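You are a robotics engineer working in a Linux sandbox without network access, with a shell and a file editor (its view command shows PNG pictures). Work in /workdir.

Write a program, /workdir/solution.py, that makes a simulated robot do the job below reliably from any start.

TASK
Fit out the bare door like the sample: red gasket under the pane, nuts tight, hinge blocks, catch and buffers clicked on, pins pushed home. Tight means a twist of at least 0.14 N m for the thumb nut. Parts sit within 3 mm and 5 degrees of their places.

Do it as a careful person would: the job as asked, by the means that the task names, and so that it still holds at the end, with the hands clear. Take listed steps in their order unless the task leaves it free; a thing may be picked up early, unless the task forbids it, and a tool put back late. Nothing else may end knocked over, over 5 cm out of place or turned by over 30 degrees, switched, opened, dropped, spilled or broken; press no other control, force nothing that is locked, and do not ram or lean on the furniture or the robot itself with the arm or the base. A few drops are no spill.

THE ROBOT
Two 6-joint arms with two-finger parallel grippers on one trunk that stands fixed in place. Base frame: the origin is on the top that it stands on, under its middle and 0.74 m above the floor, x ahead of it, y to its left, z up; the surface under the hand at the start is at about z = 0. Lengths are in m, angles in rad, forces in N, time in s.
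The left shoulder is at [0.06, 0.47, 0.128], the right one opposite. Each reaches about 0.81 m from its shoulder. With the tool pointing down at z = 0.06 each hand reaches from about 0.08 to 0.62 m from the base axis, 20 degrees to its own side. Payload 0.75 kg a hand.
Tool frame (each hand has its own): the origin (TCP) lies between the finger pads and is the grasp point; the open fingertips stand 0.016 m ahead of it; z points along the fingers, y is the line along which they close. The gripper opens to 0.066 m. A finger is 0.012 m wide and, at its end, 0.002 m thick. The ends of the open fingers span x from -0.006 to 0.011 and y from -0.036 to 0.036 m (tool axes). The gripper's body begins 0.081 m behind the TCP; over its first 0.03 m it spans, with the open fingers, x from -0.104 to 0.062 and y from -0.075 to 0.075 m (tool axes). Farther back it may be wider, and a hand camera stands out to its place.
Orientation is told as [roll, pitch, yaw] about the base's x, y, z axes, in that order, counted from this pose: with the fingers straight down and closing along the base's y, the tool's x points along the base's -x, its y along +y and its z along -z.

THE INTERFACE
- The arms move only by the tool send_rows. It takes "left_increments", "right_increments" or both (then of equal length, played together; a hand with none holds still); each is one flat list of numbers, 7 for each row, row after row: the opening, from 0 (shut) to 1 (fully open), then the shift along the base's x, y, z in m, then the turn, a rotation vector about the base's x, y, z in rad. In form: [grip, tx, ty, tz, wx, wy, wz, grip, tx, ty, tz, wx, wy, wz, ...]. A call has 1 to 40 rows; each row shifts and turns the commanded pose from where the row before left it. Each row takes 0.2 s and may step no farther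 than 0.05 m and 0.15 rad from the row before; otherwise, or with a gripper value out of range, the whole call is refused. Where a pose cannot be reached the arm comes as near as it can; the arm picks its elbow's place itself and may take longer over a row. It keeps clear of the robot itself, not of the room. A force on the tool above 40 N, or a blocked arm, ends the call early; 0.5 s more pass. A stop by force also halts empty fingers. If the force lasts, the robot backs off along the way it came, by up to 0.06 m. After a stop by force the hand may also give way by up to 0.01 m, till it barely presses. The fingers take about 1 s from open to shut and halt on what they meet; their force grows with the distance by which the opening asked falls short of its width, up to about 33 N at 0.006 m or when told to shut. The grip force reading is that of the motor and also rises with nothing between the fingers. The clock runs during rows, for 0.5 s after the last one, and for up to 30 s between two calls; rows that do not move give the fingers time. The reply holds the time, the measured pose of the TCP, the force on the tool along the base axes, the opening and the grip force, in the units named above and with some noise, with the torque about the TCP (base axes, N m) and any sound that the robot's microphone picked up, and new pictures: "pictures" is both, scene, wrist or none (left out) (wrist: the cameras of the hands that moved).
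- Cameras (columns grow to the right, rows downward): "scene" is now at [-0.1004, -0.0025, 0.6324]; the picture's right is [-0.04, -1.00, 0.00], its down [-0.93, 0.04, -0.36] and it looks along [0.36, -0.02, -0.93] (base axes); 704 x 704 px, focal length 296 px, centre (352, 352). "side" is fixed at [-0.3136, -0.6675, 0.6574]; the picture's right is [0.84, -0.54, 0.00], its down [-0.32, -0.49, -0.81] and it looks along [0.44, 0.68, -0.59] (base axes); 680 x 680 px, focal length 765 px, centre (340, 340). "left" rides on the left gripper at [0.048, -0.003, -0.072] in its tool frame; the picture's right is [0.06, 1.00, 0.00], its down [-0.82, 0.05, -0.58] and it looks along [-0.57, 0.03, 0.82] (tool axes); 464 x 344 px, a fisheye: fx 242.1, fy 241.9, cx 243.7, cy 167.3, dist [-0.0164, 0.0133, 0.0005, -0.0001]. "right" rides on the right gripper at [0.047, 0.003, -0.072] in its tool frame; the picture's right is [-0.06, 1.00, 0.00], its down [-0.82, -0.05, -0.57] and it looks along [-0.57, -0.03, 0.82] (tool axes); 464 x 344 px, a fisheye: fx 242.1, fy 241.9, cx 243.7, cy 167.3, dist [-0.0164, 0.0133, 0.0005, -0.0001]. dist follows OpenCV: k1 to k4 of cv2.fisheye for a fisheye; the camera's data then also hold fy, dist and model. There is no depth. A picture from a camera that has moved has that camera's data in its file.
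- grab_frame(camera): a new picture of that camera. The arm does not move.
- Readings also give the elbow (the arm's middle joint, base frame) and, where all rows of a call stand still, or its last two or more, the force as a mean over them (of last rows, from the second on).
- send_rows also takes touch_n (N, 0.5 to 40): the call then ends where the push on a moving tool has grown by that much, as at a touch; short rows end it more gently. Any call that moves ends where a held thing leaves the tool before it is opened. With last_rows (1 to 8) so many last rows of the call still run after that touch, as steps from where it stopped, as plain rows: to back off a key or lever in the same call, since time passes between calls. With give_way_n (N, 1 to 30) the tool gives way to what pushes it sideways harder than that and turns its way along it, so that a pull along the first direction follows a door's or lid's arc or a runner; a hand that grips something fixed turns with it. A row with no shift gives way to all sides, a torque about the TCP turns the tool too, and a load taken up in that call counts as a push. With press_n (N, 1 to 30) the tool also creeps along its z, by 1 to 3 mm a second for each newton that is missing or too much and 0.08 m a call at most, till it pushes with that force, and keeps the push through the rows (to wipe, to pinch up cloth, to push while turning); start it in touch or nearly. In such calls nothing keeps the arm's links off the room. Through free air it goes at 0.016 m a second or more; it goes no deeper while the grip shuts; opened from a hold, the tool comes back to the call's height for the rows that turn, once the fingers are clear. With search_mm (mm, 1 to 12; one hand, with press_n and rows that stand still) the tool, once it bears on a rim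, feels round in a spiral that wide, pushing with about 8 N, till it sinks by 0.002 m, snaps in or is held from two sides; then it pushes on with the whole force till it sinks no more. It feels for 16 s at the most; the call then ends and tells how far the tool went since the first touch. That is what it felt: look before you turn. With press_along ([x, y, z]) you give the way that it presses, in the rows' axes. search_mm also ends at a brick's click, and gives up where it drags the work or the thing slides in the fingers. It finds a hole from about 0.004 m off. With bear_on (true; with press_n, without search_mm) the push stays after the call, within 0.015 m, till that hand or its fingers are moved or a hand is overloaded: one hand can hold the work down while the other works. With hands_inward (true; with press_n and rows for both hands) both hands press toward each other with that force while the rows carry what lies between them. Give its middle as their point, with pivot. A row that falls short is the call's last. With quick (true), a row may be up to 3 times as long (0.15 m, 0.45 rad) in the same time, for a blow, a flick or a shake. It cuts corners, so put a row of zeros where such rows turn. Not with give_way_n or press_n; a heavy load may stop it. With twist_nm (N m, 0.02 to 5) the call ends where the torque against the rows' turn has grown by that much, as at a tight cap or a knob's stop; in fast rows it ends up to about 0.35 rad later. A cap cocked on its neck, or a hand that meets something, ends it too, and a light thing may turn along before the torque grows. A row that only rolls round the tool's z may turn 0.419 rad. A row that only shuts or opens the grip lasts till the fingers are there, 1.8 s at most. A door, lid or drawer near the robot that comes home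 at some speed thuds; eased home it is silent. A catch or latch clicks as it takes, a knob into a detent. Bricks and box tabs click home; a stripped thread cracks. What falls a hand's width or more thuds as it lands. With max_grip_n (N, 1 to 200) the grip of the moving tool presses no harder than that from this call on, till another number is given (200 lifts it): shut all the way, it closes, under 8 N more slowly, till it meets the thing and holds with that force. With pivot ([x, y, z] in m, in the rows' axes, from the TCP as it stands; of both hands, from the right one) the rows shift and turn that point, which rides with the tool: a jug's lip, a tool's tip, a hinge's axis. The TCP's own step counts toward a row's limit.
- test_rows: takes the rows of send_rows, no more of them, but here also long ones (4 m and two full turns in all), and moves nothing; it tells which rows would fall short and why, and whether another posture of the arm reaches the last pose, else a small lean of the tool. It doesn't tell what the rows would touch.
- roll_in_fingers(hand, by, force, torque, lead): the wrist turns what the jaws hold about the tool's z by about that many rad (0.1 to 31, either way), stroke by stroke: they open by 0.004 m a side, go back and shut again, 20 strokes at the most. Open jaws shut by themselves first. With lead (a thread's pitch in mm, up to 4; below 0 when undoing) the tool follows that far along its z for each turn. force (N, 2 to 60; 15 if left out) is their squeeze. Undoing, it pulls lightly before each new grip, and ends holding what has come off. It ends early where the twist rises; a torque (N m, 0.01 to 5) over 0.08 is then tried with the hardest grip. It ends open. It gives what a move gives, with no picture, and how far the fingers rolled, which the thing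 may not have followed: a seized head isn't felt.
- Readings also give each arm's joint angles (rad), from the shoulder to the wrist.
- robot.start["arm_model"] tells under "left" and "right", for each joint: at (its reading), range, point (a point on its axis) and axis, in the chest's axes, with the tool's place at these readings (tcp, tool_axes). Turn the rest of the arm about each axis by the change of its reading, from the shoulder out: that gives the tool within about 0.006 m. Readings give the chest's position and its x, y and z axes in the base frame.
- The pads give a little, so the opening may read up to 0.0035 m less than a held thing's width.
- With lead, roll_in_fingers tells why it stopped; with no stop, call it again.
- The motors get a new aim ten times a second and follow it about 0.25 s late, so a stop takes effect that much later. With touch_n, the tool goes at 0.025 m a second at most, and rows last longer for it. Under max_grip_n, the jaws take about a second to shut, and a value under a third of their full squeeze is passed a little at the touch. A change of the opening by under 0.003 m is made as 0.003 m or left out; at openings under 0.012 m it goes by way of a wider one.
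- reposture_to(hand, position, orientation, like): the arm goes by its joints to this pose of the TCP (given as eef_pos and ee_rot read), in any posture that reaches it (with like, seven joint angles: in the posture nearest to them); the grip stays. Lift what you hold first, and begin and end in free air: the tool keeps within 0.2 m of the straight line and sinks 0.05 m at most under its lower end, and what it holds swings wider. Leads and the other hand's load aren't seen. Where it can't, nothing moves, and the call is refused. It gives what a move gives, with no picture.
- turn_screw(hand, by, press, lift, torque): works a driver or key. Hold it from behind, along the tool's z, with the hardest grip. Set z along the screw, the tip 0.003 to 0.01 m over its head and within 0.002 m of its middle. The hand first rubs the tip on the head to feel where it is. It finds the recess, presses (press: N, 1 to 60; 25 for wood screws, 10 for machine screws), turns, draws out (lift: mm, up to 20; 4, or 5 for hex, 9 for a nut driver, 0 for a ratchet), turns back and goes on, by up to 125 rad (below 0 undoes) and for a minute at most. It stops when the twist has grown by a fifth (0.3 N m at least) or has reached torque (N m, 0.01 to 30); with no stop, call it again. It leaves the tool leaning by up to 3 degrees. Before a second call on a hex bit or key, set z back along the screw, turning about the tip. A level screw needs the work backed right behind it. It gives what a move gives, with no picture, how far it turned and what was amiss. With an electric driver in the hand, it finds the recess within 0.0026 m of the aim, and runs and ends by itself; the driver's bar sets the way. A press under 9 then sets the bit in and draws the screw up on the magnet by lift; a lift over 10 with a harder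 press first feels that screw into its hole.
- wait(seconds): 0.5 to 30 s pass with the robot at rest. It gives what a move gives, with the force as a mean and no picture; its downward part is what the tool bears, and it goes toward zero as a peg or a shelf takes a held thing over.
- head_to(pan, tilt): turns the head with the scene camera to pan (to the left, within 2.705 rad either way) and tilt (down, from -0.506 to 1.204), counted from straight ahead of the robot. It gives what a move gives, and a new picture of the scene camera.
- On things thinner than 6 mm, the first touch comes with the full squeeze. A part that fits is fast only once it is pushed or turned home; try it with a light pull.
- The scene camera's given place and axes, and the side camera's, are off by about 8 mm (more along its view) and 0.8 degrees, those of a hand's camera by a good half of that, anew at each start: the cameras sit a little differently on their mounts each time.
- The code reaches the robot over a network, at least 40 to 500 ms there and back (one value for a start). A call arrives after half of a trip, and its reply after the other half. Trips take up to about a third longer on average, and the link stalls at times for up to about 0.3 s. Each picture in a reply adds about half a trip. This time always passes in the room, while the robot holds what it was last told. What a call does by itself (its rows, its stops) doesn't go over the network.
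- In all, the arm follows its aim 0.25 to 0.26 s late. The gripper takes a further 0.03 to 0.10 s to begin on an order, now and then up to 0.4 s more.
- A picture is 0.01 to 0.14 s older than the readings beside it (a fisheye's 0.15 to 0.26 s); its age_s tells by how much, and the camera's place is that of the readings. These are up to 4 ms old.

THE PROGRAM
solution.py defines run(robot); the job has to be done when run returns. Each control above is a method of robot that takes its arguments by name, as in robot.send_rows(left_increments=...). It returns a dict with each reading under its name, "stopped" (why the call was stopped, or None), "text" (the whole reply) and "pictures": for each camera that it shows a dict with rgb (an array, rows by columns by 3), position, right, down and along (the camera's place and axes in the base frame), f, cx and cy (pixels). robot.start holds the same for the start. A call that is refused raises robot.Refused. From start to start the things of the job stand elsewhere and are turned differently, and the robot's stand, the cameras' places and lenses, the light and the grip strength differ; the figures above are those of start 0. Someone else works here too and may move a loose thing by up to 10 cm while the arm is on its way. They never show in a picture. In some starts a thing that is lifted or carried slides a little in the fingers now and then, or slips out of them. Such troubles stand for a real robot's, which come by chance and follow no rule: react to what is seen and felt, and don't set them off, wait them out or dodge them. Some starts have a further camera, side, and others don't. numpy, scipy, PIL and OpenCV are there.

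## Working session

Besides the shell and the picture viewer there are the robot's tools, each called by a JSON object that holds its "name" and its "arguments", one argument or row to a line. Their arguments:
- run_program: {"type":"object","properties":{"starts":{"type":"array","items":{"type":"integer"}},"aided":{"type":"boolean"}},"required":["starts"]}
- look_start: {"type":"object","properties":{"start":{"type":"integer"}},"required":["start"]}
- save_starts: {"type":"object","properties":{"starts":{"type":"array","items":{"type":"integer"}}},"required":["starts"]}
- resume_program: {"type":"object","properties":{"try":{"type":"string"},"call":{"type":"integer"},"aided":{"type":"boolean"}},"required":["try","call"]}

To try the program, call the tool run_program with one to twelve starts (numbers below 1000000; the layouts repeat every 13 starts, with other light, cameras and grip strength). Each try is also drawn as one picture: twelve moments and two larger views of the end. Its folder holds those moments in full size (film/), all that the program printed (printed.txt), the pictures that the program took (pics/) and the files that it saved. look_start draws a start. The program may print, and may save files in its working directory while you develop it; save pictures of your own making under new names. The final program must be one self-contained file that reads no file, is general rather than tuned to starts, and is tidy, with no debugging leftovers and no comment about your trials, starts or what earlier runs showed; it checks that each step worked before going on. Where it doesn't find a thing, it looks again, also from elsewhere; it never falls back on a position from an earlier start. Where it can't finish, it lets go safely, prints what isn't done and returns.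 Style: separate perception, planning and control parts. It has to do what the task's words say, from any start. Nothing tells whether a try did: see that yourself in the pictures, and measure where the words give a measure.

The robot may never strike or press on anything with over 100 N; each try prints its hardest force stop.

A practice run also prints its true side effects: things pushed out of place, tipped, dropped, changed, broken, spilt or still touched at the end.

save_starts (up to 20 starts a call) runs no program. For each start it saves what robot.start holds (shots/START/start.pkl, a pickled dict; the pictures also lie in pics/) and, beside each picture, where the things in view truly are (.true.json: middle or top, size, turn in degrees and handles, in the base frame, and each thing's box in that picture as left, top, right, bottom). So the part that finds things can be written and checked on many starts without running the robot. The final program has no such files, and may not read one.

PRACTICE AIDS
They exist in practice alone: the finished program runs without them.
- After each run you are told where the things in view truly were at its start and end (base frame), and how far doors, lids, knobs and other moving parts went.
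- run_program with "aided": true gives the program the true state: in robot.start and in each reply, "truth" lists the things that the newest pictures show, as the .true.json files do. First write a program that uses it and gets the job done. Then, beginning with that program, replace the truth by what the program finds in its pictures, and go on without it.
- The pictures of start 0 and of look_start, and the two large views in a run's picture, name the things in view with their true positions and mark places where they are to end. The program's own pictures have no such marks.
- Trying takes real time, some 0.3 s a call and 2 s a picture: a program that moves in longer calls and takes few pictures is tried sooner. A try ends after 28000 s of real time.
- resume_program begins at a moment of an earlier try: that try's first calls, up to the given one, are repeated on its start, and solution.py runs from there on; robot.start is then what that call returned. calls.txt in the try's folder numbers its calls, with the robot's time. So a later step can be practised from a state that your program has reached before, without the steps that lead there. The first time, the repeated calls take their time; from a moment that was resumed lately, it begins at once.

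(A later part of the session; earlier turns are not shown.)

```bash
cd /workdir; cat src/40_plan.py
```

```text
# ======================================================================================================
# Planning
# ======================================================================================================

@dataclass(frozen=True, eq=False)
class Seat:
    """Where a part belongs, in the door's frame."""
    kind: Kind
    place: tuple
    entry: float = 0.0          # how far short of its place the part first meets its guides
    yaws: tuple = (0, np.pi)    # the turns at which it may be brought in, the better ones first
    behind: float = 0.0         # how far behind the place the part's frame lies

    def pose(self, yaw=None):
        return flat(*self.place, self.yaws[0] if yaw is None else yaw) @ flat(-self.behind, 0)

    def __str__(self):
        return f"{self.kind.name} at ({1e3 * self.place[0]:.0f}, {1e3 * self.place[1]:.0f}) mm on the door"


ACROSS = (np.pi / 2, -np.pi / 2)
SLANTED = (np.pi / 4, -np.pi / 4, 3 * np.pi / 4, -3 * np.pi / 4)
ANY = tuple(np.radians(np.arange(0, 360, 30)))

SEATS = (Seat(GASKET, (0, 0, 0.002), 0.009), Seat(PANE, (0, 0, 0.006), 0.005),
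         *(Seat(BAR, (0, v, 0.012), 0.020) for v in (0.031, -0.031)),
         *(Seat(NUT, (u, v, 0.020), 0.012, ANY) for u in (0.036, -0.036) for v in (0.031, -0.031)),
         *(Seat(BLOCK, (u, 0.052, 0.002), 0.007) for u in (-0.098, 0.098)),
         Seat(CATCH, (0, -0.057, 0.002), 0.007),
         *(Seat(BUFFER, (u, v, 0.002), 0.009, yaws + SLANTED)
           for u in (0.104, -0.104) for v, yaws in ((0, (0, np.pi)), (-0.052, ACROSS))),
         *(Seat(PIN, (u, 0.052, 0.020), PIN_TIP - PIN_HEAD / 2, (yaw,)) for u, yaw in ((-0.08, np.pi), (0.08, 0))))

POSTS = np.array([seat.place[:2] for seat in SEATS if seat.kind in (NUT, BLOCK, CATCH, BUFFER)]
                 + [(u, v) for u in (-0.06, 0.06) for v in (-0.004, 0.004)])    # what stands up from the bare door

REACH = 0.565               # from the shoulder to the wrist, seen from above
WRIST = 0.2                 # from the wrist to the TCP
CARRY_Z = 0.085             # the TCP's height on its way
FINGERTIPS = np.array([0.003, 0, TIP])
PIN_GRIP = 0.015            # from the middle of a pin's head to that of the fingertips

# Points on the widest parts of the hand, in the tool frame: its rail, its bracket and its camera.
HULL = 1e-3 * np.array([[x, y, -81] for x in (-30, 16, 62) for y in (-75, -38, 0, 38, 75)]
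                       + [[x, y, z] for x, z in ((-104, -81), (-67, -81), (75, -60)) for y in (-20, 20)])
OPEN_TIPS = FINGERTIPS + [[0, -0.036, 0], [0, 0.036, 0]]


@dataclass(frozen=True)
class Grasp:
    """A way to hold a part: turned about the upright, and leaning about the line along which the fingers close."""
    kind: Kind
    turn: float = 0.0
    lean: float = 0.0
    skew: float = 0.0       # a further turn of the hand, which the part follows as the fingers shut
    along: float = 0.0      # how far from the part's middle it is held
    across: float = 0.0
    spare: float = 0.014    # how much wider than the part the fingers open

    @property
    def crosswise(self):
        """Whether the fingers hold other sides than those that stay free on the door."""
        return not self.kind.round and abs(np.sin(self.turn)) > 0.5

    @property
    def width(self):
        if self.kind in (GASKET, PIN):
            return GASKET_WALL if self.kind is GASKET else PIN_SHAFT
        return self.kind.size[0 if (self.kind is CATCH) != self.crosswise else 1]

    @property
    def opening(self):
        return min(self.width + self.spare + 0.016 * abs(self.skew), FULL_OPENING)

    @property
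    def final(self):
        """Whether the part can go to its seat in this grasp."""
        if self.kind in SHEETS:     # the fingers have to stay between the studs
            return abs(self.along) + 0.028 * abs(self.lean) < 0.016
        return not (self.crosswise or self.lean or (self.kind is PIN and self.turn))

    @property
    def tool(self):
        """The tool's pose in the part's frame. A pin is held by its shaft, its tip under the camera."""
        along, yaw = {PIN: (PIN_GRIP, np.pi), CATCH: (0, np.pi / 2)}.get(self.kind, (self.along, 0))
        pads = flat(along, self.across, self.kind.tips + 0.005 * abs(self.lean), yaw + self.turn + self.skew)
        return pads @ frame(turn=(0, self.lean, 0)) @ FINGERS_DOWN @ frame(-FINGERTIPS * [self.kind is not NUT, 1, 1])


def grasps_of(kind):
    turns = ANY if kind.round else (0, np.pi) + ACROSS * (kind in (BLOCK, CATCH))
    alongs = (0, 0.014, -0.014, 0.028, -0.028) + (0.042, -0.042) * (kind is BAR) if kind in SHEETS else (0,)
    walls = np.array([1, -1]) * (GASKET.size[1] - GASKET_WALL) / 2 if kind is GASKET else (0,)
    grasps = [Grasp(kind, turn, lean, 0, along, across)
              for turn, lean, along, across in product(turns, (0, 0.3, -0.3, 0.55, -0.55), alongs, walls)]
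    narrow = [grasp for grasp in grasps if kind is CATCH and grasp.crosswise and grasp.lean]
    return grasps + [replace(grasp, skew=skew) for grasp in narrow for skew in (0.4, -0.4)]


def hover(pose, height=CARRY_Z):
    """The pose drawn back along the fingers to a height."""
    return pose @ frame((0, 0, (height - pose[2, 3]) / pose[2, 2]))


def reaches(arm, pose):
    """Whether the pose lies within the arm's length and the turn of its wrist."""
    return (length(apply(pose, (0, 0, -WRIST))[:2] - arm.chain.shoulder[:2]) < REACH
            and abs(arm.joints_for(pose)[5]) < 2.85)


def stand_clearance(stand, pose):
    """How far the hand keeps from the sloping stand and the sample on it."""
    front, right, left = stand
    x, y, z = apply(pose, np.vstack([HULL, OPEN_TIPS])).T
    return np.max([(z - 0.075 - 1.19 * (x - front)) / 1.55, front - 0.02 - x, right - y, y - left], axis=0).min()


def mast_clearance(pose):
    """How far the hand keeps from the axis of the robot's mast."""
    return length(apply(pose, HULL)[:, :2]).min()


def awkwardness(arm, stand, pose):
    """The cost of a pose: near the stand, the mast or the arm's own foot, or with far to turn. Infinite if barred."""
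    room = stand_clearance(stand, pose)
    if room < 0.004 or not reaches(arm, pose):
        return np.inf
    shoulder = arm.chain.shoulder[:2]
    rooms = np.array([room, mast_clearance(pose) - 0.02, length(apply(pose, HULL)[:, :2] - shoulder).min() - 0.06,
                      length(apply(pose, FINGERTIPS)[:2] - shoulder) - FOOT.size[0] / 2])
    return 60 * np.maximum(0.025 - rooms, 0).sum() + 0.15 * abs(arm.joints_for(pose)[5] - arm.joints[5])


def juts_up(door, points):
    """Whether the door has its rim or one of its posts at these points."""
    posts = length(apply(inverse(door), points)[:, None, :2] - POSTS).min(1) < 0.007
    return posts | (on_door(door, points, 0.002) & ~on_door(door, points, -0.004))


def crowding(view, door, part, grasp):
    """The share of the ground under the open fingers that other things take up."""
    steps = np.linspace(0, 0.02, 9)
    spots = np.array([(x, sign * (grasp.opening / 2 - 0.003 + step), TIP)
                      for step in steps for x in (-0.007, -0.002, 0.003, 0.008, 0.013) for sign in (-1, 1)])
    spots = apply(part.pose @ replace(grasp, lean=0).tool, spots) * [1, 1, 0] + UP * (part.pose[2, 3] + 0.003)
    pixels = view.project(spots)
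    bare = (part.ground, "white" if part.ground == "green" else "mat")  # the pane mirrors the lamps
    free = np.max([view.sample(view.paint(name), pixels) for name in bare], axis=0)
    known = view.sample(view.without(part.kind, part.pose).clear, pixels) * view.shows(pixels)
    taken = np.maximum((1 - free) * known, juts_up(door, spots) * (part.ground != "green"))
    return np.average(taken, weights=np.repeat(np.linspace(3, 0.5, len(steps)), 10))


def plan_route(arm, stand, goal, opening, height=CARRY_Z):
    """Poses that lead over the things on the bench to above the goal; None if the arm cannot get down to it."""
    here = arm.pose
    lift = [arm.lifted(height)] if here[2, 3] < height - 0.01 else []
    open_spot = np.array([0.2, np.sign(arm.chain.shoulder[1]) * 0.22, 0.14])
    detour = [arm.lifted(0.12), arm.swung(here, open_spot), arm.swung(goal, open_spot), hover(goal, 0.12)]
    margin = [goal] + [frame((x, y, -0.01)) @ goal for x, y in 0.004 * np.array([(1, 1), (-1, 1), (-1, -1), (1, -1)])]
    if length((hover(goal) - hover(here))[:2, 3]) < 0.01 and length(gap(here, goal)[3:]) < 0.1:
        lift = []
    for route in (lift + [hover(goal, height)], detour + [hover(goal, height)]):
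        path = arm.path(route, 0.04, 0.3)
        if (min(stand_clearance(stand, arm.chain.pose(joints)) for joints in path[len(path) // 4:]) > 0
                and arm.can_follow(route + margin, opening)):
            return route
    return None


def best_of(arm, stand, options, opening, height=CARRY_Z):
    """The cheapest of (choice, tool pose, extra cost) that the arm gets to, and the route; None if there is none."""
    costs = [awkwardness(arm, stand, pose) + extra for _, pose, extra in options]
    for index in np.argsort(costs)[:40]:
        choice, pose, _ = options[index]
        route = np.isfinite(costs[index]) and plan_route(arm, stand, pose, opening(choice), height)
        if route:
            return choice, route
    return None


def plan_grasp(arm, stand, part, failed, view=None, height=CARRY_Z):
    """A grasp, unlike the tool poses that have failed, and the route to it."""
    def cost(grasp):
        crowd = crowding(view, arm.calibration.door, part, grasp) if view else 0
        tried = sum(length((pose - part.pose @ grasp.tool)[:3, 3]) < 0.007 for pose in failed)
        return ((8 if part.ground == "green" else 3) * (not grasp.final) + 4 * abs(grasp.lean) + abs(grasp.skew)
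                + 40 * abs(grasp.along) + 15 * crowd + 2 * tried)

    grasps = [replace(grasp, spare=0.009) if part.astray else grasp for grasp in grasps_of(part.kind)]
    options = [(grasp, part.pose @ grasp.tool, cost(grasp)) for grasp in grasps]
    return best_of(arm, stand, options, lambda grasp: grasp.opening, height)


def plan_seating(arm, stand, door, seat, held):
    """The turn at which a part that lies so in the hand is brought to its seat, and the route there."""
    short = flat(-0.014 * (seat.kind is PIN and seat.entry > 0), 0)     # the hand goes only as far as the block
    options = [(yaw, door @ seat.pose(yaw) @ short @ inverse(held), 1.5 * (seat.kind is BUFFER and yaw in SLANTED))
               for yaw in seat.yaws]
    return best_of(arm, stand, options, lambda _: Grasp(seat.kind).opening)


def plan_stroke(arm, stand):
    """The least and the greatest roll of the wrist at which the hand, where it is, keeps clear of things."""
    def free(roll):
        poses = [arm.pose @ flat(0, 0, 0, angle) for angle in np.linspace(0, roll - arm.roll, 12)]
        return min(stand_clearance(stand, pose) for pose in poses) > 0.004 and arm.can_roll(roll - arm.roll)

    return [next(filter(free, np.linspace(end, arm.roll, 5)[:-1]), arm.roll) for end in (-2.85, 2.85)]


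def plan_passing(giver, taker, stand, door):
    """A seat between the glazing bars where one hand can lay its part for another, and the route there."""
    def option(u, yaw, swing):
        seat = Seat(kind, (u, v, GROUNDS["green"]), 0, (yaw + swing,), PIN_GRIP * (kind is PIN))
        spans = [length(apply(door, seat.place)[:2] - arm.chain.shoulder[:2]) for arm in (giver, taker)]
        wrong_way = kind is PIN and not all(reaches(taker, door @ seat.pose(yaw + swing + off) @ Grasp(PIN).tool)
                                            for off in (-0.25, 0, 0.25))
        cost = 100 * max(*spans, 0.545) + 10 * abs(u) + 3 * abs(swing) + 20 * wrong_way
        return seat, door @ seat.pose() @ inverse(giver.held), cost

    kind, shares = giver.grasp.kind, np.linspace(-1, 1, 5)
    leeway, v, slant = {BAR: (0, -0.004, 0), CATCH: (0.03, 0, 0.3), PIN: (0.028, 0, 0.5)}.get(kind, (0.04, 0, 0.3))
    yaws = (0, np.pi) if kind in (BAR, CATCH, PIN) else ACROSS
    options = [option(*way) for way in product(np.unique(leeway * shares), yaws, np.unique(slant * shares))]
    return best_of(giver, stand, options, lambda _: Grasp(kind).opening)


def plan_drawing(arm, stand, door, seat):
    """A pose with the shut fingers between the glazing bars, a little toward a seat; and the route there."""
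    tips = (0.1 * seat.place[0], 0.008, GROUNDS["green"] + 0.002 + arm.overhang)
    poses = [door @ hand_pose(*tips, yaw) @ frame(-FINGERTIPS) for yaw in (0, np.pi, *ACROSS)]
    return best_of(arm, stand, [(pose, pose, 0) for pose in poses], lambda _: 0)


def plan_view(arm, stand, place):
    """The route to a pose from which the hand's camera overlooks a place on the bench."""
    offset = place[:2] - arm.chain.shoulder[:2]
    spot = arm.chain.shoulder[:2] + unit(offset) * np.clip(length(offset), 0.2, 0.5)
    poses = [hand_pose(*unit(spot) * max(length(spot), 0.15), 0.16, yaw) for yaw in ANY]
    options = [(pose, pose, 60 * max(apply(inverse(pose), place)[0], 0)) for pose in poses]     # it sees little behind
    plan = best_of(arm, stand, options, lambda _: FULL_OPENING, 0.16)
    return plan and plan[1]


def plan_pin_view(arm, stand, door, seat):
    """The route to a pose from which a pin's tip is seen to stand out beyond the door's rim."""
    options = []
    for yaw in seat.yaws[0] + np.array([np.pi / 2, 0, -np.pi / 2]):
        camera = np.array([np.sign(seat.place[0]) * 0.055, seat.place[1] - 0.02 * np.sin(yaw), 0.075])
        pose = door @ hand_pose(*camera, yaw) @ frame((-0.048, 0, 0))
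        options.append((pose, pose, 0))
    return best_of(arm, stand, options, lambda _: FULL_OPENING)


def plan_hold(arm, stand, door, seat):
    """A pose at which the shut fingers press on the far hinge block, clear of the hand at a pin; and the route."""
    end = -np.sign(seat.place[0])
    top = apply(door, (end * 0.098, seat.place[1], FLOOR_Z + BLOCK.size[2]))
    pusher = door @ seat.pose() @ flat(-0.06, 0) @ Grasp(PIN).tool
    taken = np.vstack([apply(raised(pusher, rise), HULL) for rise in (0, 0.025, 0.05)])
    options = []
    for swing, lean, yaw in product((-0.5, 0, 0.5, 1, 1.5), (0.5, 0.68), ANY):
        away = door[:3, :3] @ (end * np.cos(swing), -np.sin(swing), 0)
        spot = top + 0.0045 * away      # the leaning fingers skid a little under load
        pose = frame(spot, lean * np.cross(UP, away)) @ hand_pose(0, 0, 0, yaw) @ frame(-FINGERTIPS)
        hull = apply(pose, HULL)
        apart, bend = length(hull[:, None] - taken).min(), arm.joints_for(pose)[4]  # a straight wrist steers badly
        wants = np.maximum([0.05 - apart, 0.045 - hull[:, 2].min(), 0.3 - bend], 0)
        options.append((pose, pose, wants @ (150, 200, 8) + 0.6 * abs(swing)))
    return best_of(arm, stand, options, lambda _: 0, 0.11)
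```

```bash
cd /workdir; cat src/10_base.py; cat src/20_view.py
```

```text
"""Fit out the bare housing door like the sample.

Perception  finds the door and the parts in pictures, and learns from the door's rim and from the
            fingers where each hand and its camera truly are.
Planning    chooses the hand, its turn and a free spot to pass a part over.
Control     moves the soft arms to true poses, and picks, places, screws and pushes.

Poses are 4 x 4 matrices. The door's frame has x along the door, y toward its hinges and z up from the bench.
"""
from copy import copy
from dataclasses import dataclass, replace
from itertools import cycle, product

import cv2
import numpy as np
from scipy.spatial.transform import Rotation

cv2.setNumThreads(1)

SIDES = ("left", "right")
UP = np.array([0.0, 0.0, 1.0])


class Trouble(Exception):
    """A step did not work out."""


FAULTS = (Trouble, ValueError, IndexError)      # the last two come of a picture that is too poor to be fitted


# ======================================================================================================
# Geometry
# ======================================================================================================

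def turn_matrix(vector):
    return cv2.Rodrigues(np.asarray(vector, float))[0]


def turn_vector(matrix):
    return Rotation.from_matrix(matrix).as_rotvec()


def frame(place=(0, 0, 0), turn=(0, 0, 0)):
    """A pose from a place and either a rotation vector or a rotation matrix."""
    pose = np.eye(4)
    pose[:3, :3] = turn if np.ndim(turn) == 2 else turn_matrix(turn)
    pose[:3, 3] = place
    return pose


def flat(x, y, z=0.0, yaw=0.0):
    return frame((x, y, z), (0, 0, yaw))


def inverse(pose):
    return frame(-pose[:3, :3].T @ pose[:3, 3], pose[:3, :3].T)


def apply(pose, points):
    return np.asarray(points) @ pose[:3, :3].T + pose[:3, 3]


def raised(pose, height):
    return frame((0, 0, height)) @ pose


def nudged(pose, twist):
    """The pose shifted and turned about its own origin, along the outer axes."""
    return frame(pose[:3, 3] + twist[:3], turn_matrix(twist[3:]) @ pose[:3, :3])


def gap(start, goal):
    """The twist that nudges start to goal."""
    return np.r_[goal[:3, 3] - start[:3, 3], turn_vector(goal[:3, :3] @ start[:3, :3].T)]


def yaw_of(pose):
    return np.arctan2(pose[1, 0], pose[0, 0])


def wrap(angle, period=2 * np.pi):
    return (angle + period / 2) % period - period / 2


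def length(vector):
    return np.linalg.norm(vector, axis=-1)


def unit(vectors):
    return vectors / (length(vectors)[..., None] + 1e-12)


def slopes(function, at, step=1e-6):
    """A function's value and its Jacobian."""
    value = function(at)
    return value, np.stack([(function(at + step * e) - value) / step for e in np.eye(len(at))], 1)


FINGERS_DOWN = frame(turn=np.diag([-1.0, 1.0, -1.0]))


def hand_pose(x, y, z, yaw):
    """Fingers straight down; the camera looks along the heading yaw."""
    return flat(x, y, z, yaw) @ FINGERS_DOWN


class Chain:
    """The joints of one arm, as its motors read them."""

    MOVING = [0, 1, 3, 4, 5, 6]

    def __init__(self, start, side):
        model, chest = start["arm_model"][side], np.array(start["chest position"])
        self.zero = np.array(model["at"])[self.MOVING]
        self.limits = np.array(model["range"])[self.MOVING].T + [[0.03], [-0.03]]
        self.points = np.array(model["point"])[self.MOVING] + chest
        self.axes = unit(np.array(model["axis"])[self.MOVING])
        axes = Rotation.from_matrix(np.array(model["tool_axes"]).T).as_matrix()
        self.tool = frame(np.array(model["tcp"]) + chest, axes)
        self.shoulder = self.points[1]
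        self.foot = flat(*self.shoulder[:2])

    def walk(self, joints):
        """The tool's pose and its Jacobian."""
        turn, shift, points, axes = np.eye(3), np.zeros(3), [], []
        for point, axis, angle in zip(self.points, self.axes, joints - self.zero):
            points.append(turn @ point + shift)
            axes.append(turn @ axis)
            turn = turn @ turn_matrix(axis * angle)
            shift = points[-1] - turn @ point
        pose = frame(shift, turn) @ self.tool
        return pose, np.vstack([np.cross(axes, pose[:3, 3] - np.array(points)).T, np.array(axes).T])

    def pose(self, joints):
        return self.walk(joints)[0]

    def solve(self, goal, joints):
        """The joints, near the given ones, that bring the tool to the goal or close to it."""
        joints = np.array(joints, float)
        for _ in range(40):
            pose, jacobian = self.walk(joints)
            error = gap(pose, goal)
            if np.abs(error).max() < 1e-6:
                break
            step = np.linalg.solve(jacobian.T @ jacobian + 1e-6 * np.eye(6), jacobian.T @ error)
            joints += step / max(1.0, np.abs(step).max() / 0.4)
            joints[2] = max(joints[2], 0.3)
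        return joints


# ======================================================================================================
# What the things look like
# ======================================================================================================

MAT_COLOUR = np.array([0.655, 1, 0.83])
DOOR_HALF = np.array([0.125, 0.07])
WINDOW_HALF = np.array([0.05, 0.02])
FLOOR_Z, RIM_Z, STUD_Z = 0.002, 0.0145, 0.032
TIP = 0.016                 # the fingertips stand this far ahead of the TCP
FULL_OPENING = 0.066

# Straight edges of a finger's outline in the tool frame, y from its inner face: tip, back and ridge.
FINGER_EDGES = 1e-3 * np.array([[[6.0, -0.3, 19.6], [-3.0, 0.13, 13.3]],
                                [[-3.0, 0.33, 11.4], [-21.6, 5.52, -38.9]],
                                [[8.7, 2.97, 13.2], [15.9, 18.9, -23.2]]])


@dataclass(frozen=True)
class Kind:
    """A kind of part. Its frame lies in the middle of its foot, with x along its length."""
    name: str
    paint: str
    size: tuple
    tips: float             # how far above its foot the fingertips stand when they hold it
    rest: float = 0.0       # the height of its foot on its wooden rack, if it has one
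    round: bool = False
    layers: tuple = ((1, 0), (1, 1))    # the scale and the relative height of the sections that show

    @property
    def bodies(self):
        """The corners of the convex bodies that make up its outline."""
        half, height = np.array(self.size[:2]) / 2, self.size[2]
        angles = np.linspace(0, 2 * np.pi, 32, endpoint=False)
        circle = np.c_[np.cos(angles), np.sin(angles)]
        if self is PIN:
            return [np.vstack([np.c_[np.full(32, x), circle * radius + [0, half[1]]] for x in ends])
                    for radius, ends in ((half[1], (PIN_BEVEL - PIN_HEAD / 2, PIN_HEAD / 2)),
                                         (PIN_SHAFT / 2, (PIN_HEAD / 2, PIN_TIP - PIN_BEVEL)))]
        ring = (circle if self.round else np.array([[1, 1], [-1, 1], [-1, -1], [1, -1]])) * half
        return [np.vstack([np.c_[ring * scale, np.full(len(ring), share * height)] for scale, share in self.layers])]

    def paint_on(self, ground):
        """The paint by which it is told from a ground; steel looks like the glare on brass."""
        return "yellow" if self is NUT and ground == "steel" else self.paint

    def lying_on(self, ground):
        """Its height and tilt on a ground of this paint."""
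        if ground == "wood":
            return frame((0, 0, self.rest))
        return frame((0, 0, GROUNDS[ground]), (0, PIN_DROOP * (self is PIN), 0))


GROUNDS = {"mat": 0.0, "steel": FLOOR_Z, "green": 0.012}    # heights of the bench, the door's floor and its pane
PIN_HEAD, PIN_TIP = 0.012, 0.044    # a pin's frame lies under the middle of its head, x toward its tip
PIN_DROOP = 0.08                    # the tilt of a pin that lies on a flat ground
PIN_BEVEL = 0.001                   # so much of each of its ends does not show as chrome
PIN_SHAFT, GASKET_WALL = 0.0054, 0.006

GASKET = Kind("gasket", "red", (0.116, 0.052, 0.004), 0.0003, rest=0.016)
PANE = Kind("pane", "green", (0.116, 0.052, 0.006), 0.002, rest=0.016)
BAR = Kind("glazing bar", "blue", (0.104, 0.020, 0.008), 0.002)
NUT = Kind("thumb nut", "brass", (0.020, 0.020, 0.014), 0.004, round=True, layers=((1, 0.95), (1, 1)))
BLOCK = Kind("hinge block", "black", (0.024, 0.018, 0.033), 0.016)
CATCH = Kind("catch", "white", (0.036, 0.014, 0.018), 0.006)
BUFFER = Kind("buffer", "black", (0.015, 0.015, 0.018), 0.007, round=True, layers=((1, 0), (1, 0.8), (0.8, 1)))
PIN = Kind("hinge pin", "chrome", (0.050, 0.012, 0.012), 0.001, rest=0.014)
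KINDS = (GASKET, PANE, BAR, NUT, BLOCK, CATCH, BUFFER, PIN)
SHEETS = (GASKET, PANE, BAR)
FOOT = Kind("foot of an arm", "black", (0.216, 0.216, 0.012), 0, round=True)    # it hides what gets under it


@dataclass(eq=False)
class Part:
    """A loose part, and the paint of the ground that it lies on."""
    kind: Kind
    pose: np.ndarray
    ground: str
    propped: bool = False   # it rests on other things, at the height and tilt of its pose

    @property
    def astray(self):
        """Whether it lies on or among other things, so that its height is in doubt."""
        return self.propped or self.ground == "steel"


# ======================================================================================================
# Perception: pictures
# ======================================================================================================

class View:
    """A picture with its lens, the pose it was taken from, and its colours sorted by paint."""

    def __init__(self, picture):
        self.rgb = picture["rgb"].astype(np.float32)
        self.focal = np.array([picture["f"], picture.get("fy", picture["f"])])
        self.centre = np.array([picture["cx"], picture["cy"]])
        self.fisheye = np.array(picture["dist"]) if picture.get("model") == "fisheye" else None
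        axes = np.array([picture["right"], picture["down"], picture["along"]]).T
        self.pose = frame(picture["position"], Rotation.from_matrix(axes).as_matrix())
        self.clear = np.ones(self.rgb.shape[:2], np.float32)    # 0 where the robot's own fingers are
        self.paints = {}

    def project(self, points, pose=None):
        pose = self.pose if pose is None else pose
        local = (np.asarray(points) - pose[:3, 3]) @ pose[:3, :3]
        if self.fisheye is None:
            return local[..., :2] / np.maximum(local[..., 2:], 1e-3) * self.focal + self.centre
        radius = length(local[..., :2]) + 1e-12
        angle = np.arctan2(radius, local[..., 2])
        bent = angle * np.polyval(np.r_[self.fisheye[::-1], 1], np.minimum(angle, 1.5) ** 2)
        return local[..., :2] * (bent / radius)[..., None] * self.focal + self.centre

    def shows(self, pixels, margin=3):
        size = np.array(self.rgb.shape[1::-1])
        return np.all((pixels > margin) & (pixels < size - 1 - margin), axis=-1)

    @staticmethod
    def sample(image, pixels):
        grid = np.clip(pixels, -9, 9999).reshape(len(pixels), -1, 2).astype(np.float32)
        values = cv2.remap(image, grid[..., 0], grid[..., 1], cv2.INTER_LINEAR)
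        return values.reshape(pixels.shape[:-1] + image.shape[2:])

    def paint(self, name):
        """Where the picture shows this paint, from 0 to 1."""
        if not self.paints:
            self.paints = sort_paints(self.rgb)
        return self.paints[name]

    def level(self, name):
        """An image that falls where one steps off a thing of this paint."""
        red, green, blue = np.moveaxis(self.rgb, -1, 0)
        if name == "chrome":
            return self.rgb.min(-1) - self.rgb.max(-1)
        return {"steel": red, "white": red, "black": -green, "brass": red - blue, "yellow": red - blue,
                "blue": blue - green, "red": red - green, "green": green - np.maximum(red, blue)}[name]

    def trace(self, pixels, normals, reach, paint, beyond=None):
        """Follow each outward normal to where the paint ends. Gives these pixels and which were found."""
        steps = np.arange(-reach - 5, reach + 5.01, 0.5)
        across = normals[:, ::-1] * [1, -1]
        line = pixels[:, None] + steps[None, :, None] * normals[:, None]

        def profile(image):
            return sum(self.sample(image, line + k * across[:, None]) for k in (-1, 0, 1)) / 3

        def window(values, first, last):
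            return np.mean([values[:, spots + k] for k in range(first, last + 1)], 0)

        spots = np.arange(10, len(steps) - 10)
        inner = profile(self.paint(paint))
        outer = profile(self.paint(beyond)) if beyond else 1 - inner
        level = profile(np.ascontiguousarray(self.level(paint)))
        fall = window(level, -2, -1) - window(level, 1, 2)
        fitting = np.minimum(1, 2.5 * window(inner, -6, -1)) * window(outer, 4, 8)
        merit = np.where(fitting > 0.7, np.clip(fall, 0, None) ** 0.5, 0) / (1 + (steps[spots] / reach) ** 2)
        rows, best = np.arange(len(pixels)), merit.argmax(1)
        near = spots[best][:, None] + np.arange(-5, 5)
        drop = np.maximum(level[rows[:, None], near] - level[rows[:, None], near + 1], 0)
        drop = np.maximum(drop - 0.4 * drop.max(1, keepdims=True), 0) + 1e-9
        found = pixels + ((drop * (steps[near] + 0.25)).sum(1) / drop.sum(1))[:, None] * normals
        clear = np.minimum(self.sample(self.clear, found), self.sample(self.clear, found + 2 * normals)) > 0.99
        return found, (merit.max(1) > 0) & (fall[rows, best] > 8) & self.shows(found) & clear

    def outline(self, kind, pose):
        """The convex outline, in pixels, of a part at this pose."""
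        return cv2.convexHull(self.project(apply(pose, np.vstack(kind.bodies))).astype(np.float32))[:, 0]

    def without(self, kind, pose):
        """This view with a part blanked out."""
        view = copy(self)
        cover = cv2.fillConvexPoly(np.zeros_like(self.clear), np.round(self.outline(kind, pose)).astype(np.int32), 1)
        view.clear = self.clear * (1 - cv2.dilate(cover, np.ones((7, 7), np.uint8)))
        return view

    def without_foot(self, pose):
        """This view with an arm's foot blanked out. Round a bright part at its edge, it passes for mat."""
        bright, view = self.paint("brass"), self.without(FOOT, pose)
        spared = (self.clear - view.clear) * cv2.dilate(bright, np.ones((15, 15), np.uint8))
        ground = spared * (1 - cv2.erode(bright, None))
        view.clear += spared
        view.paints = {name: mask * (1 - ground) + ground * (name == "mat") for name, mask in self.paints.items()}
        return view

    def normals(self, points, along, outward, pose=None):
        """Pixels of points on edges, and the edges' outward normals in the picture."""
        pixels = self.project(points, pose)
        normals = unit((self.project(points + 1e-4 * along, pose) - pixels)[:, ::-1] * [1, -1])
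        side = np.sum(normals * (self.project(points + 1e-4 * outward, pose) - pixels), 1)
        return pixels, normals * np.where(side < 0, -1, 1)[:, None]


def hues(rgb):
    """How much greener than red, and how much bluer than green, each pixel is."""
    red, green, blue = np.moveaxis(rgb, -1, 0)
    return (green - red) / (green + red + 8), (blue - green) / (blue + green + 8)


def sort_paints(rgb):
    """Masks of the paints on the bench. Its green mat tells the picture's brightness and colour cast."""
    rgb = cv2.GaussianBlur(rgb, (0, 0), 0.7)
    greenness, blueness = hues(rgb)
    washed_out = (rgb[..., 2] > 242) & (blueness > 0.01)
    matlike = (greenness > 0.08) & (greenness < 0.42) & (blueness > -0.22) & (blueness < -0.01) & (rgb[..., 1] > 55)
    mat = np.median(rgb[matlike], 0) if matlike.sum() > 300 else 125 * MAT_COLOUR
    mat_green = mat[1]
    rgb = np.minimum(rgb * (MAT_COLOUR * mat_green / mat).astype(np.float32), 255)
    (red, green, blue), (greenness, blueness) = np.moveaxis(rgb, -1, 0), hues(rgb)
    greenish = greenness > 0.111
    blue_paint = (greenness > 0.1) & (washed_out | ((blueness > 0.1) & (blue > 0.45 * mat_green))
                                      | ((blueness > 0.22) & (blue > 0.25 * mat_green)))
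    green_paint = greenish & (blueness < -0.2) & (green > 0.4 * mat_green)
    black = (green < 0.42 * mat_green) | (~greenish & (green < 0.9 * mat_green))
    warm = (greenness < 0.08) & (red - blue > 0.16 * red + 8)
    red_paint = (greenness < -0.16) & (red - green > 1.2 * (green - blue) + 8)
    yellow, grey = warm & ~red_paint, ~greenish & ~warm & ~blue_paint
    masks = {"mat": greenish & ~blue_paint & ~green_paint & (green > 0.36 * mat_green),
             "steel": grey & (green > 0.55 * mat_green),
             "white": ~greenish & ~blue_paint & (green > 0.6 * mat_green) & (red - blue < 0.25 * red + 8),
             "black": black & ~warm & ~blue_paint & ~green_paint,
             "chrome": grey,
             "colour": ~grey,
             "wood": yellow,
             "yellow": yellow,
             "brass": yellow | (grey & (green > 1.15 * mat_green)),
             "red": red_paint,
             "blue": blue_paint,
             "green": green_paint}
    return {name: mask.astype(np.float32) for name, mask in masks.items()}


def bench_grid(centre, half, cell):
    """Points of a level grid: rows run along x, columns along y."""
    x, y = (c + np.arange(-round(h / cell), round(h / cell) + 1) * cell for c, h in zip(centre, half))
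    return np.stack(np.meshgrid(x, y, [0.0], indexing="ij"), -1)[:, :, 0]


def door_edges(window):
    """Points on the door's rim, and on its window: places, directions, outward normals, side numbers."""
    rows = []
    outlines = [(DOOR_HALF, RIM_Z, 1, 0.002)] + [(WINDOW_HALF, FLOOR_Z, -1, 0.005)] * window
    for half, height, facing, corner in outlines:
        for axis in (0, 1):
            for sign in (1, -1):
                along, outward = np.eye(3)[1 - axis], np.eye(3)[axis] * sign
                number = rows[-1][-1] + 1 if rows else 0
                for s in np.arange(corner - half[1 - axis], half[1 - axis] - corner + 1e-9, 0.002):
                    place = outward * half[axis] + along * s + UP * height
                    rows.append(np.r_[place, along, outward * facing, number])
    rows = np.array(rows)
    return rows[:, :3], rows[:, 3:6], rows[:, 6:9], rows[:, 9].astype(int)


def search_door(view, centre, reach, yaws):
    """The door's likeliest pose within reach of centre, and how much of its rim was seen (0 to 1)."""
    cell = 0.002
    grid = bench_grid(centre, np.array(reach) + 0.16, cell)
    pixels = view.project(grid + UP * RIM_Z)
    steel, mat = (view.sample(view.paint(name), pixels) for name in ("steel", "mat"))
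    points, _, outward, _ = door_edges(window=False)
    best = (-1.0, None)
    for yaw in yaws:
        score = -0.5
        for image, offset in ((steel - mat, -0.005), (mat - steel, 0.005)):
            template = np.zeros((161, 161), np.float32)
            cells = np.round(apply(flat(0, 0, 0, yaw), points + offset * outward) / cell).astype(int) + 80
            np.add.at(template, (cells[:, 0], cells[:, 1]), 0.5 / len(points))
            score = score + 0.25 + cv2.matchTemplate(image, template, cv2.TM_CCORR)
        row, column = np.unravel_index(score.argmax(), score.shape)
        if score.max() > best[0]:
            best = (score.max(), flat(*grid[row + 80, column + 80, :2], 0, yaw))
    return best[1], best[0]


def finger_edges(width):
    """Points on the outline of both fingers in the tool frame, as door_edges gives them."""
    rows = []
    for sign in (-1, 1):
        for (a, b), count, outward in zip(FINGER_EDGES, (6, 24, 20), ((0, -1, 0), (0, -1, 0), (1, 0, 0))):
            mirror, number = np.array([1, sign, 1]), rows[-1][-1] + 1 if rows else 0
            for s in np.linspace(0, 1, count):
                place = (a + s * (b - a) + [0, width / 2, 0]) * mirror
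                rows.append(np.r_[place, unit(b - a) * mirror, outward * mirror, number])
    rows = np.array(rows)
    return rows[:, :3], rows[:, 3:6], rows[:, 6:9], rows[:, 9].astype(int)


def finger_cover(view, mount, width):
    """1 where a hand's camera sees past the fingers, 0 on them and on the hand behind them."""
    clear = cv2.circle(np.zeros(view.rgb.shape[:2], np.uint8), view.centre.astype(int).tolist(), 245, 1, -1)
    _, back, ridge = FINGER_EDGES
    knuckle = 1e-3 * np.array([[18, 25, -31], [23, 28, -37], [23, 200, -38], [-20, 200, -80]])
    corners = np.vstack([back[::-1], [[-0.0013, 0, TIP], [0.0082, 0, TIP]], ridge, knuckle,
                         [[-0.04, 0, -0.08], [-0.04, -width / 2, -0.062], [-0.025, 0.006, -0.048]]])
    outline = np.vstack([np.linspace(a, b, 8) for a, b in zip(corners, np.roll(corners, -1, 0))])
    for sign in (-1, 1):
        pixels = view.project((outline + [0, width / 2, 0]) * [1, sign, 1], mount)
        cv2.fillPoly(clear, [np.round(pixels).astype(np.int32)], 0)
    return cv2.erode(clear, np.ones((3, 3), np.uint8)).astype(np.float32)


def robust_fit(misfit, groups, mean, covariance, start, blur):
    """Most likely values for edge misfits (pixels) and a Gaussian prior; also their covariance.

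    All points share an unknown bias, and each group another one; points far off count for little."""
    count, biases = len(mean), groups.max() + 2
    member = np.c_[np.eye(biases - 1)[groups], np.ones(len(groups))]
    prior = np.diag(np.r_[np.zeros(count), np.full(biases - 1, 0.3 ** -2), 0.6 ** -2])
    prior[:count, :count] = np.linalg.inv(covariance)
    values, centre = np.r_[start, np.zeros(biases)], np.r_[mean, np.zeros(biases)]
    for scale in (2 * blur, blur, blur):
        errors, jacobian = misfit(values[:count])
        errors, jacobian = errors + member @ values[count:], np.hstack([jacobian, member])
        weights = 1 / (scale ** 2 + errors ** 2)
        information = jacobian.T @ (jacobian * weights[:, None]) + prior
        values = values - np.linalg.solve(information, jacobian.T @ (weights * errors) + prior @ (values - centre))
    return values[:count], np.linalg.inv(information)[:count, :count], misfit(values[:count])[0] + values[-1]


def part_edges(kind, eye):
    """Points on a part's outline as seen from a place in its own frame, as door_edges gives them."""
    bodies = kind.bodies
    ahead = unit(np.vstack(bodies).mean(0) - eye)
    across = np.linalg.svd(ahead[None])[2][1:]

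    def flatten(points):
        return (1e3 * ((points - eye) @ across.T) / ((points - eye) @ ahead)[..., None]).astype(np.float32)

    hulls = [body[cv2.convexHull(flatten(body), returnPoints=False)[:, 0]] for body in bodies]
    rows, spacing = [], max(0.0007, kind.size[1] / 30)
    for number, hull in enumerate(hulls):
        others = [flatten(other) for other in hulls if other is not hull]
        for a, b in zip(hull, np.roll(hull, -1, 0)):
            count = max(1, int(length(b - a) / spacing))
            shares = (np.arange(count) + 0.5) / count
            direction = flatten(b) - flatten(a)
            group = 8 * number + int(np.round(np.arctan2(*direction) / (np.pi / 4))) % 8
            for point in a + shares[:, None] * (b - a):
                if all(cv2.pointPolygonTest(other, flatten(point).tolist(), True) < -8 for other in others):
                    rows.append(np.r_[point, unit(b - a), point - bodies[number].mean(0), group])
    rows = np.array(rows)
    if kind is NUT:     # its knurled side mirrors what is round it, so the top's near edge is not sure to show
        rows = rows[np.sum(unit(rows[:, 6:8]) * unit(eye - rows[:, :3])[:, :2], 1) < 0.12]
    return rows[:, :3], rows[:, 3:6], rows[:, 6:9], rows[:, 9].astype(int)


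@dataclass
class Fit:
    """Values at which a model's edges fall where a picture shows them."""
    values: np.ndarray
    covariance: np.ndarray
    surprise: float         # their squared distance from the prior, in its own spreads
    shown: np.ndarray       # how many points of each side are in clear view
    support: np.ndarray     # how many of them agree

    @property
    def share(self):
        return self.support.sum() / max(self.shown.sum(), 1)

    @property
    def gaps(self):
        """How many sides are in clear view and yet hardly agree."""
        return np.sum((self.shown >= 10) & (self.support < 0.25 * self.shown))


def fit_edges(view, edges, camera_of, mean, covariance, paint, beyond, reaches, least):
    """Fit values, for which camera_of gives the camera's pose in the model's frame. None if it is not seen."""
    points, along, outward, groups = edges
    values = mean
    for reach in reaches:
        pixels, normals = view.normals(points, along, outward, camera_of(values))
        found, seen = view.trace(pixels, normals, reach, paint, beyond)
        if seen.sum() < least:
            return None

        def misfit(at):
            camera = camera_of(at)
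            errors, by_twist = slopes(lambda twist: np.sum(
                (view.project(points[seen], nudged(camera, twist)) - found[seen]) * normals[seen], 1), np.zeros(6))
            return errors, by_twist @ slopes(lambda x: gap(camera, camera_of(x)), at)[1]

        values, narrowed, errors = robust_fit(misfit, groups[seen], mean, covariance, values, max(0.5, reach / 6))
    close = np.abs(errors) < 1.4
    if close.sum() < max(least, 0.6 * len(close)):
        return None
    in_view = view.shows(pixels) & (view.sample(view.clear, pixels + 2 * normals) > 0.99)
    return Fit(values, narrowed, (values - mean) @ np.linalg.solve(covariance, values - mean),
               *(np.bincount(some, minlength=groups.max() + 1) for some in (groups[in_view], groups[seen][close])))
```

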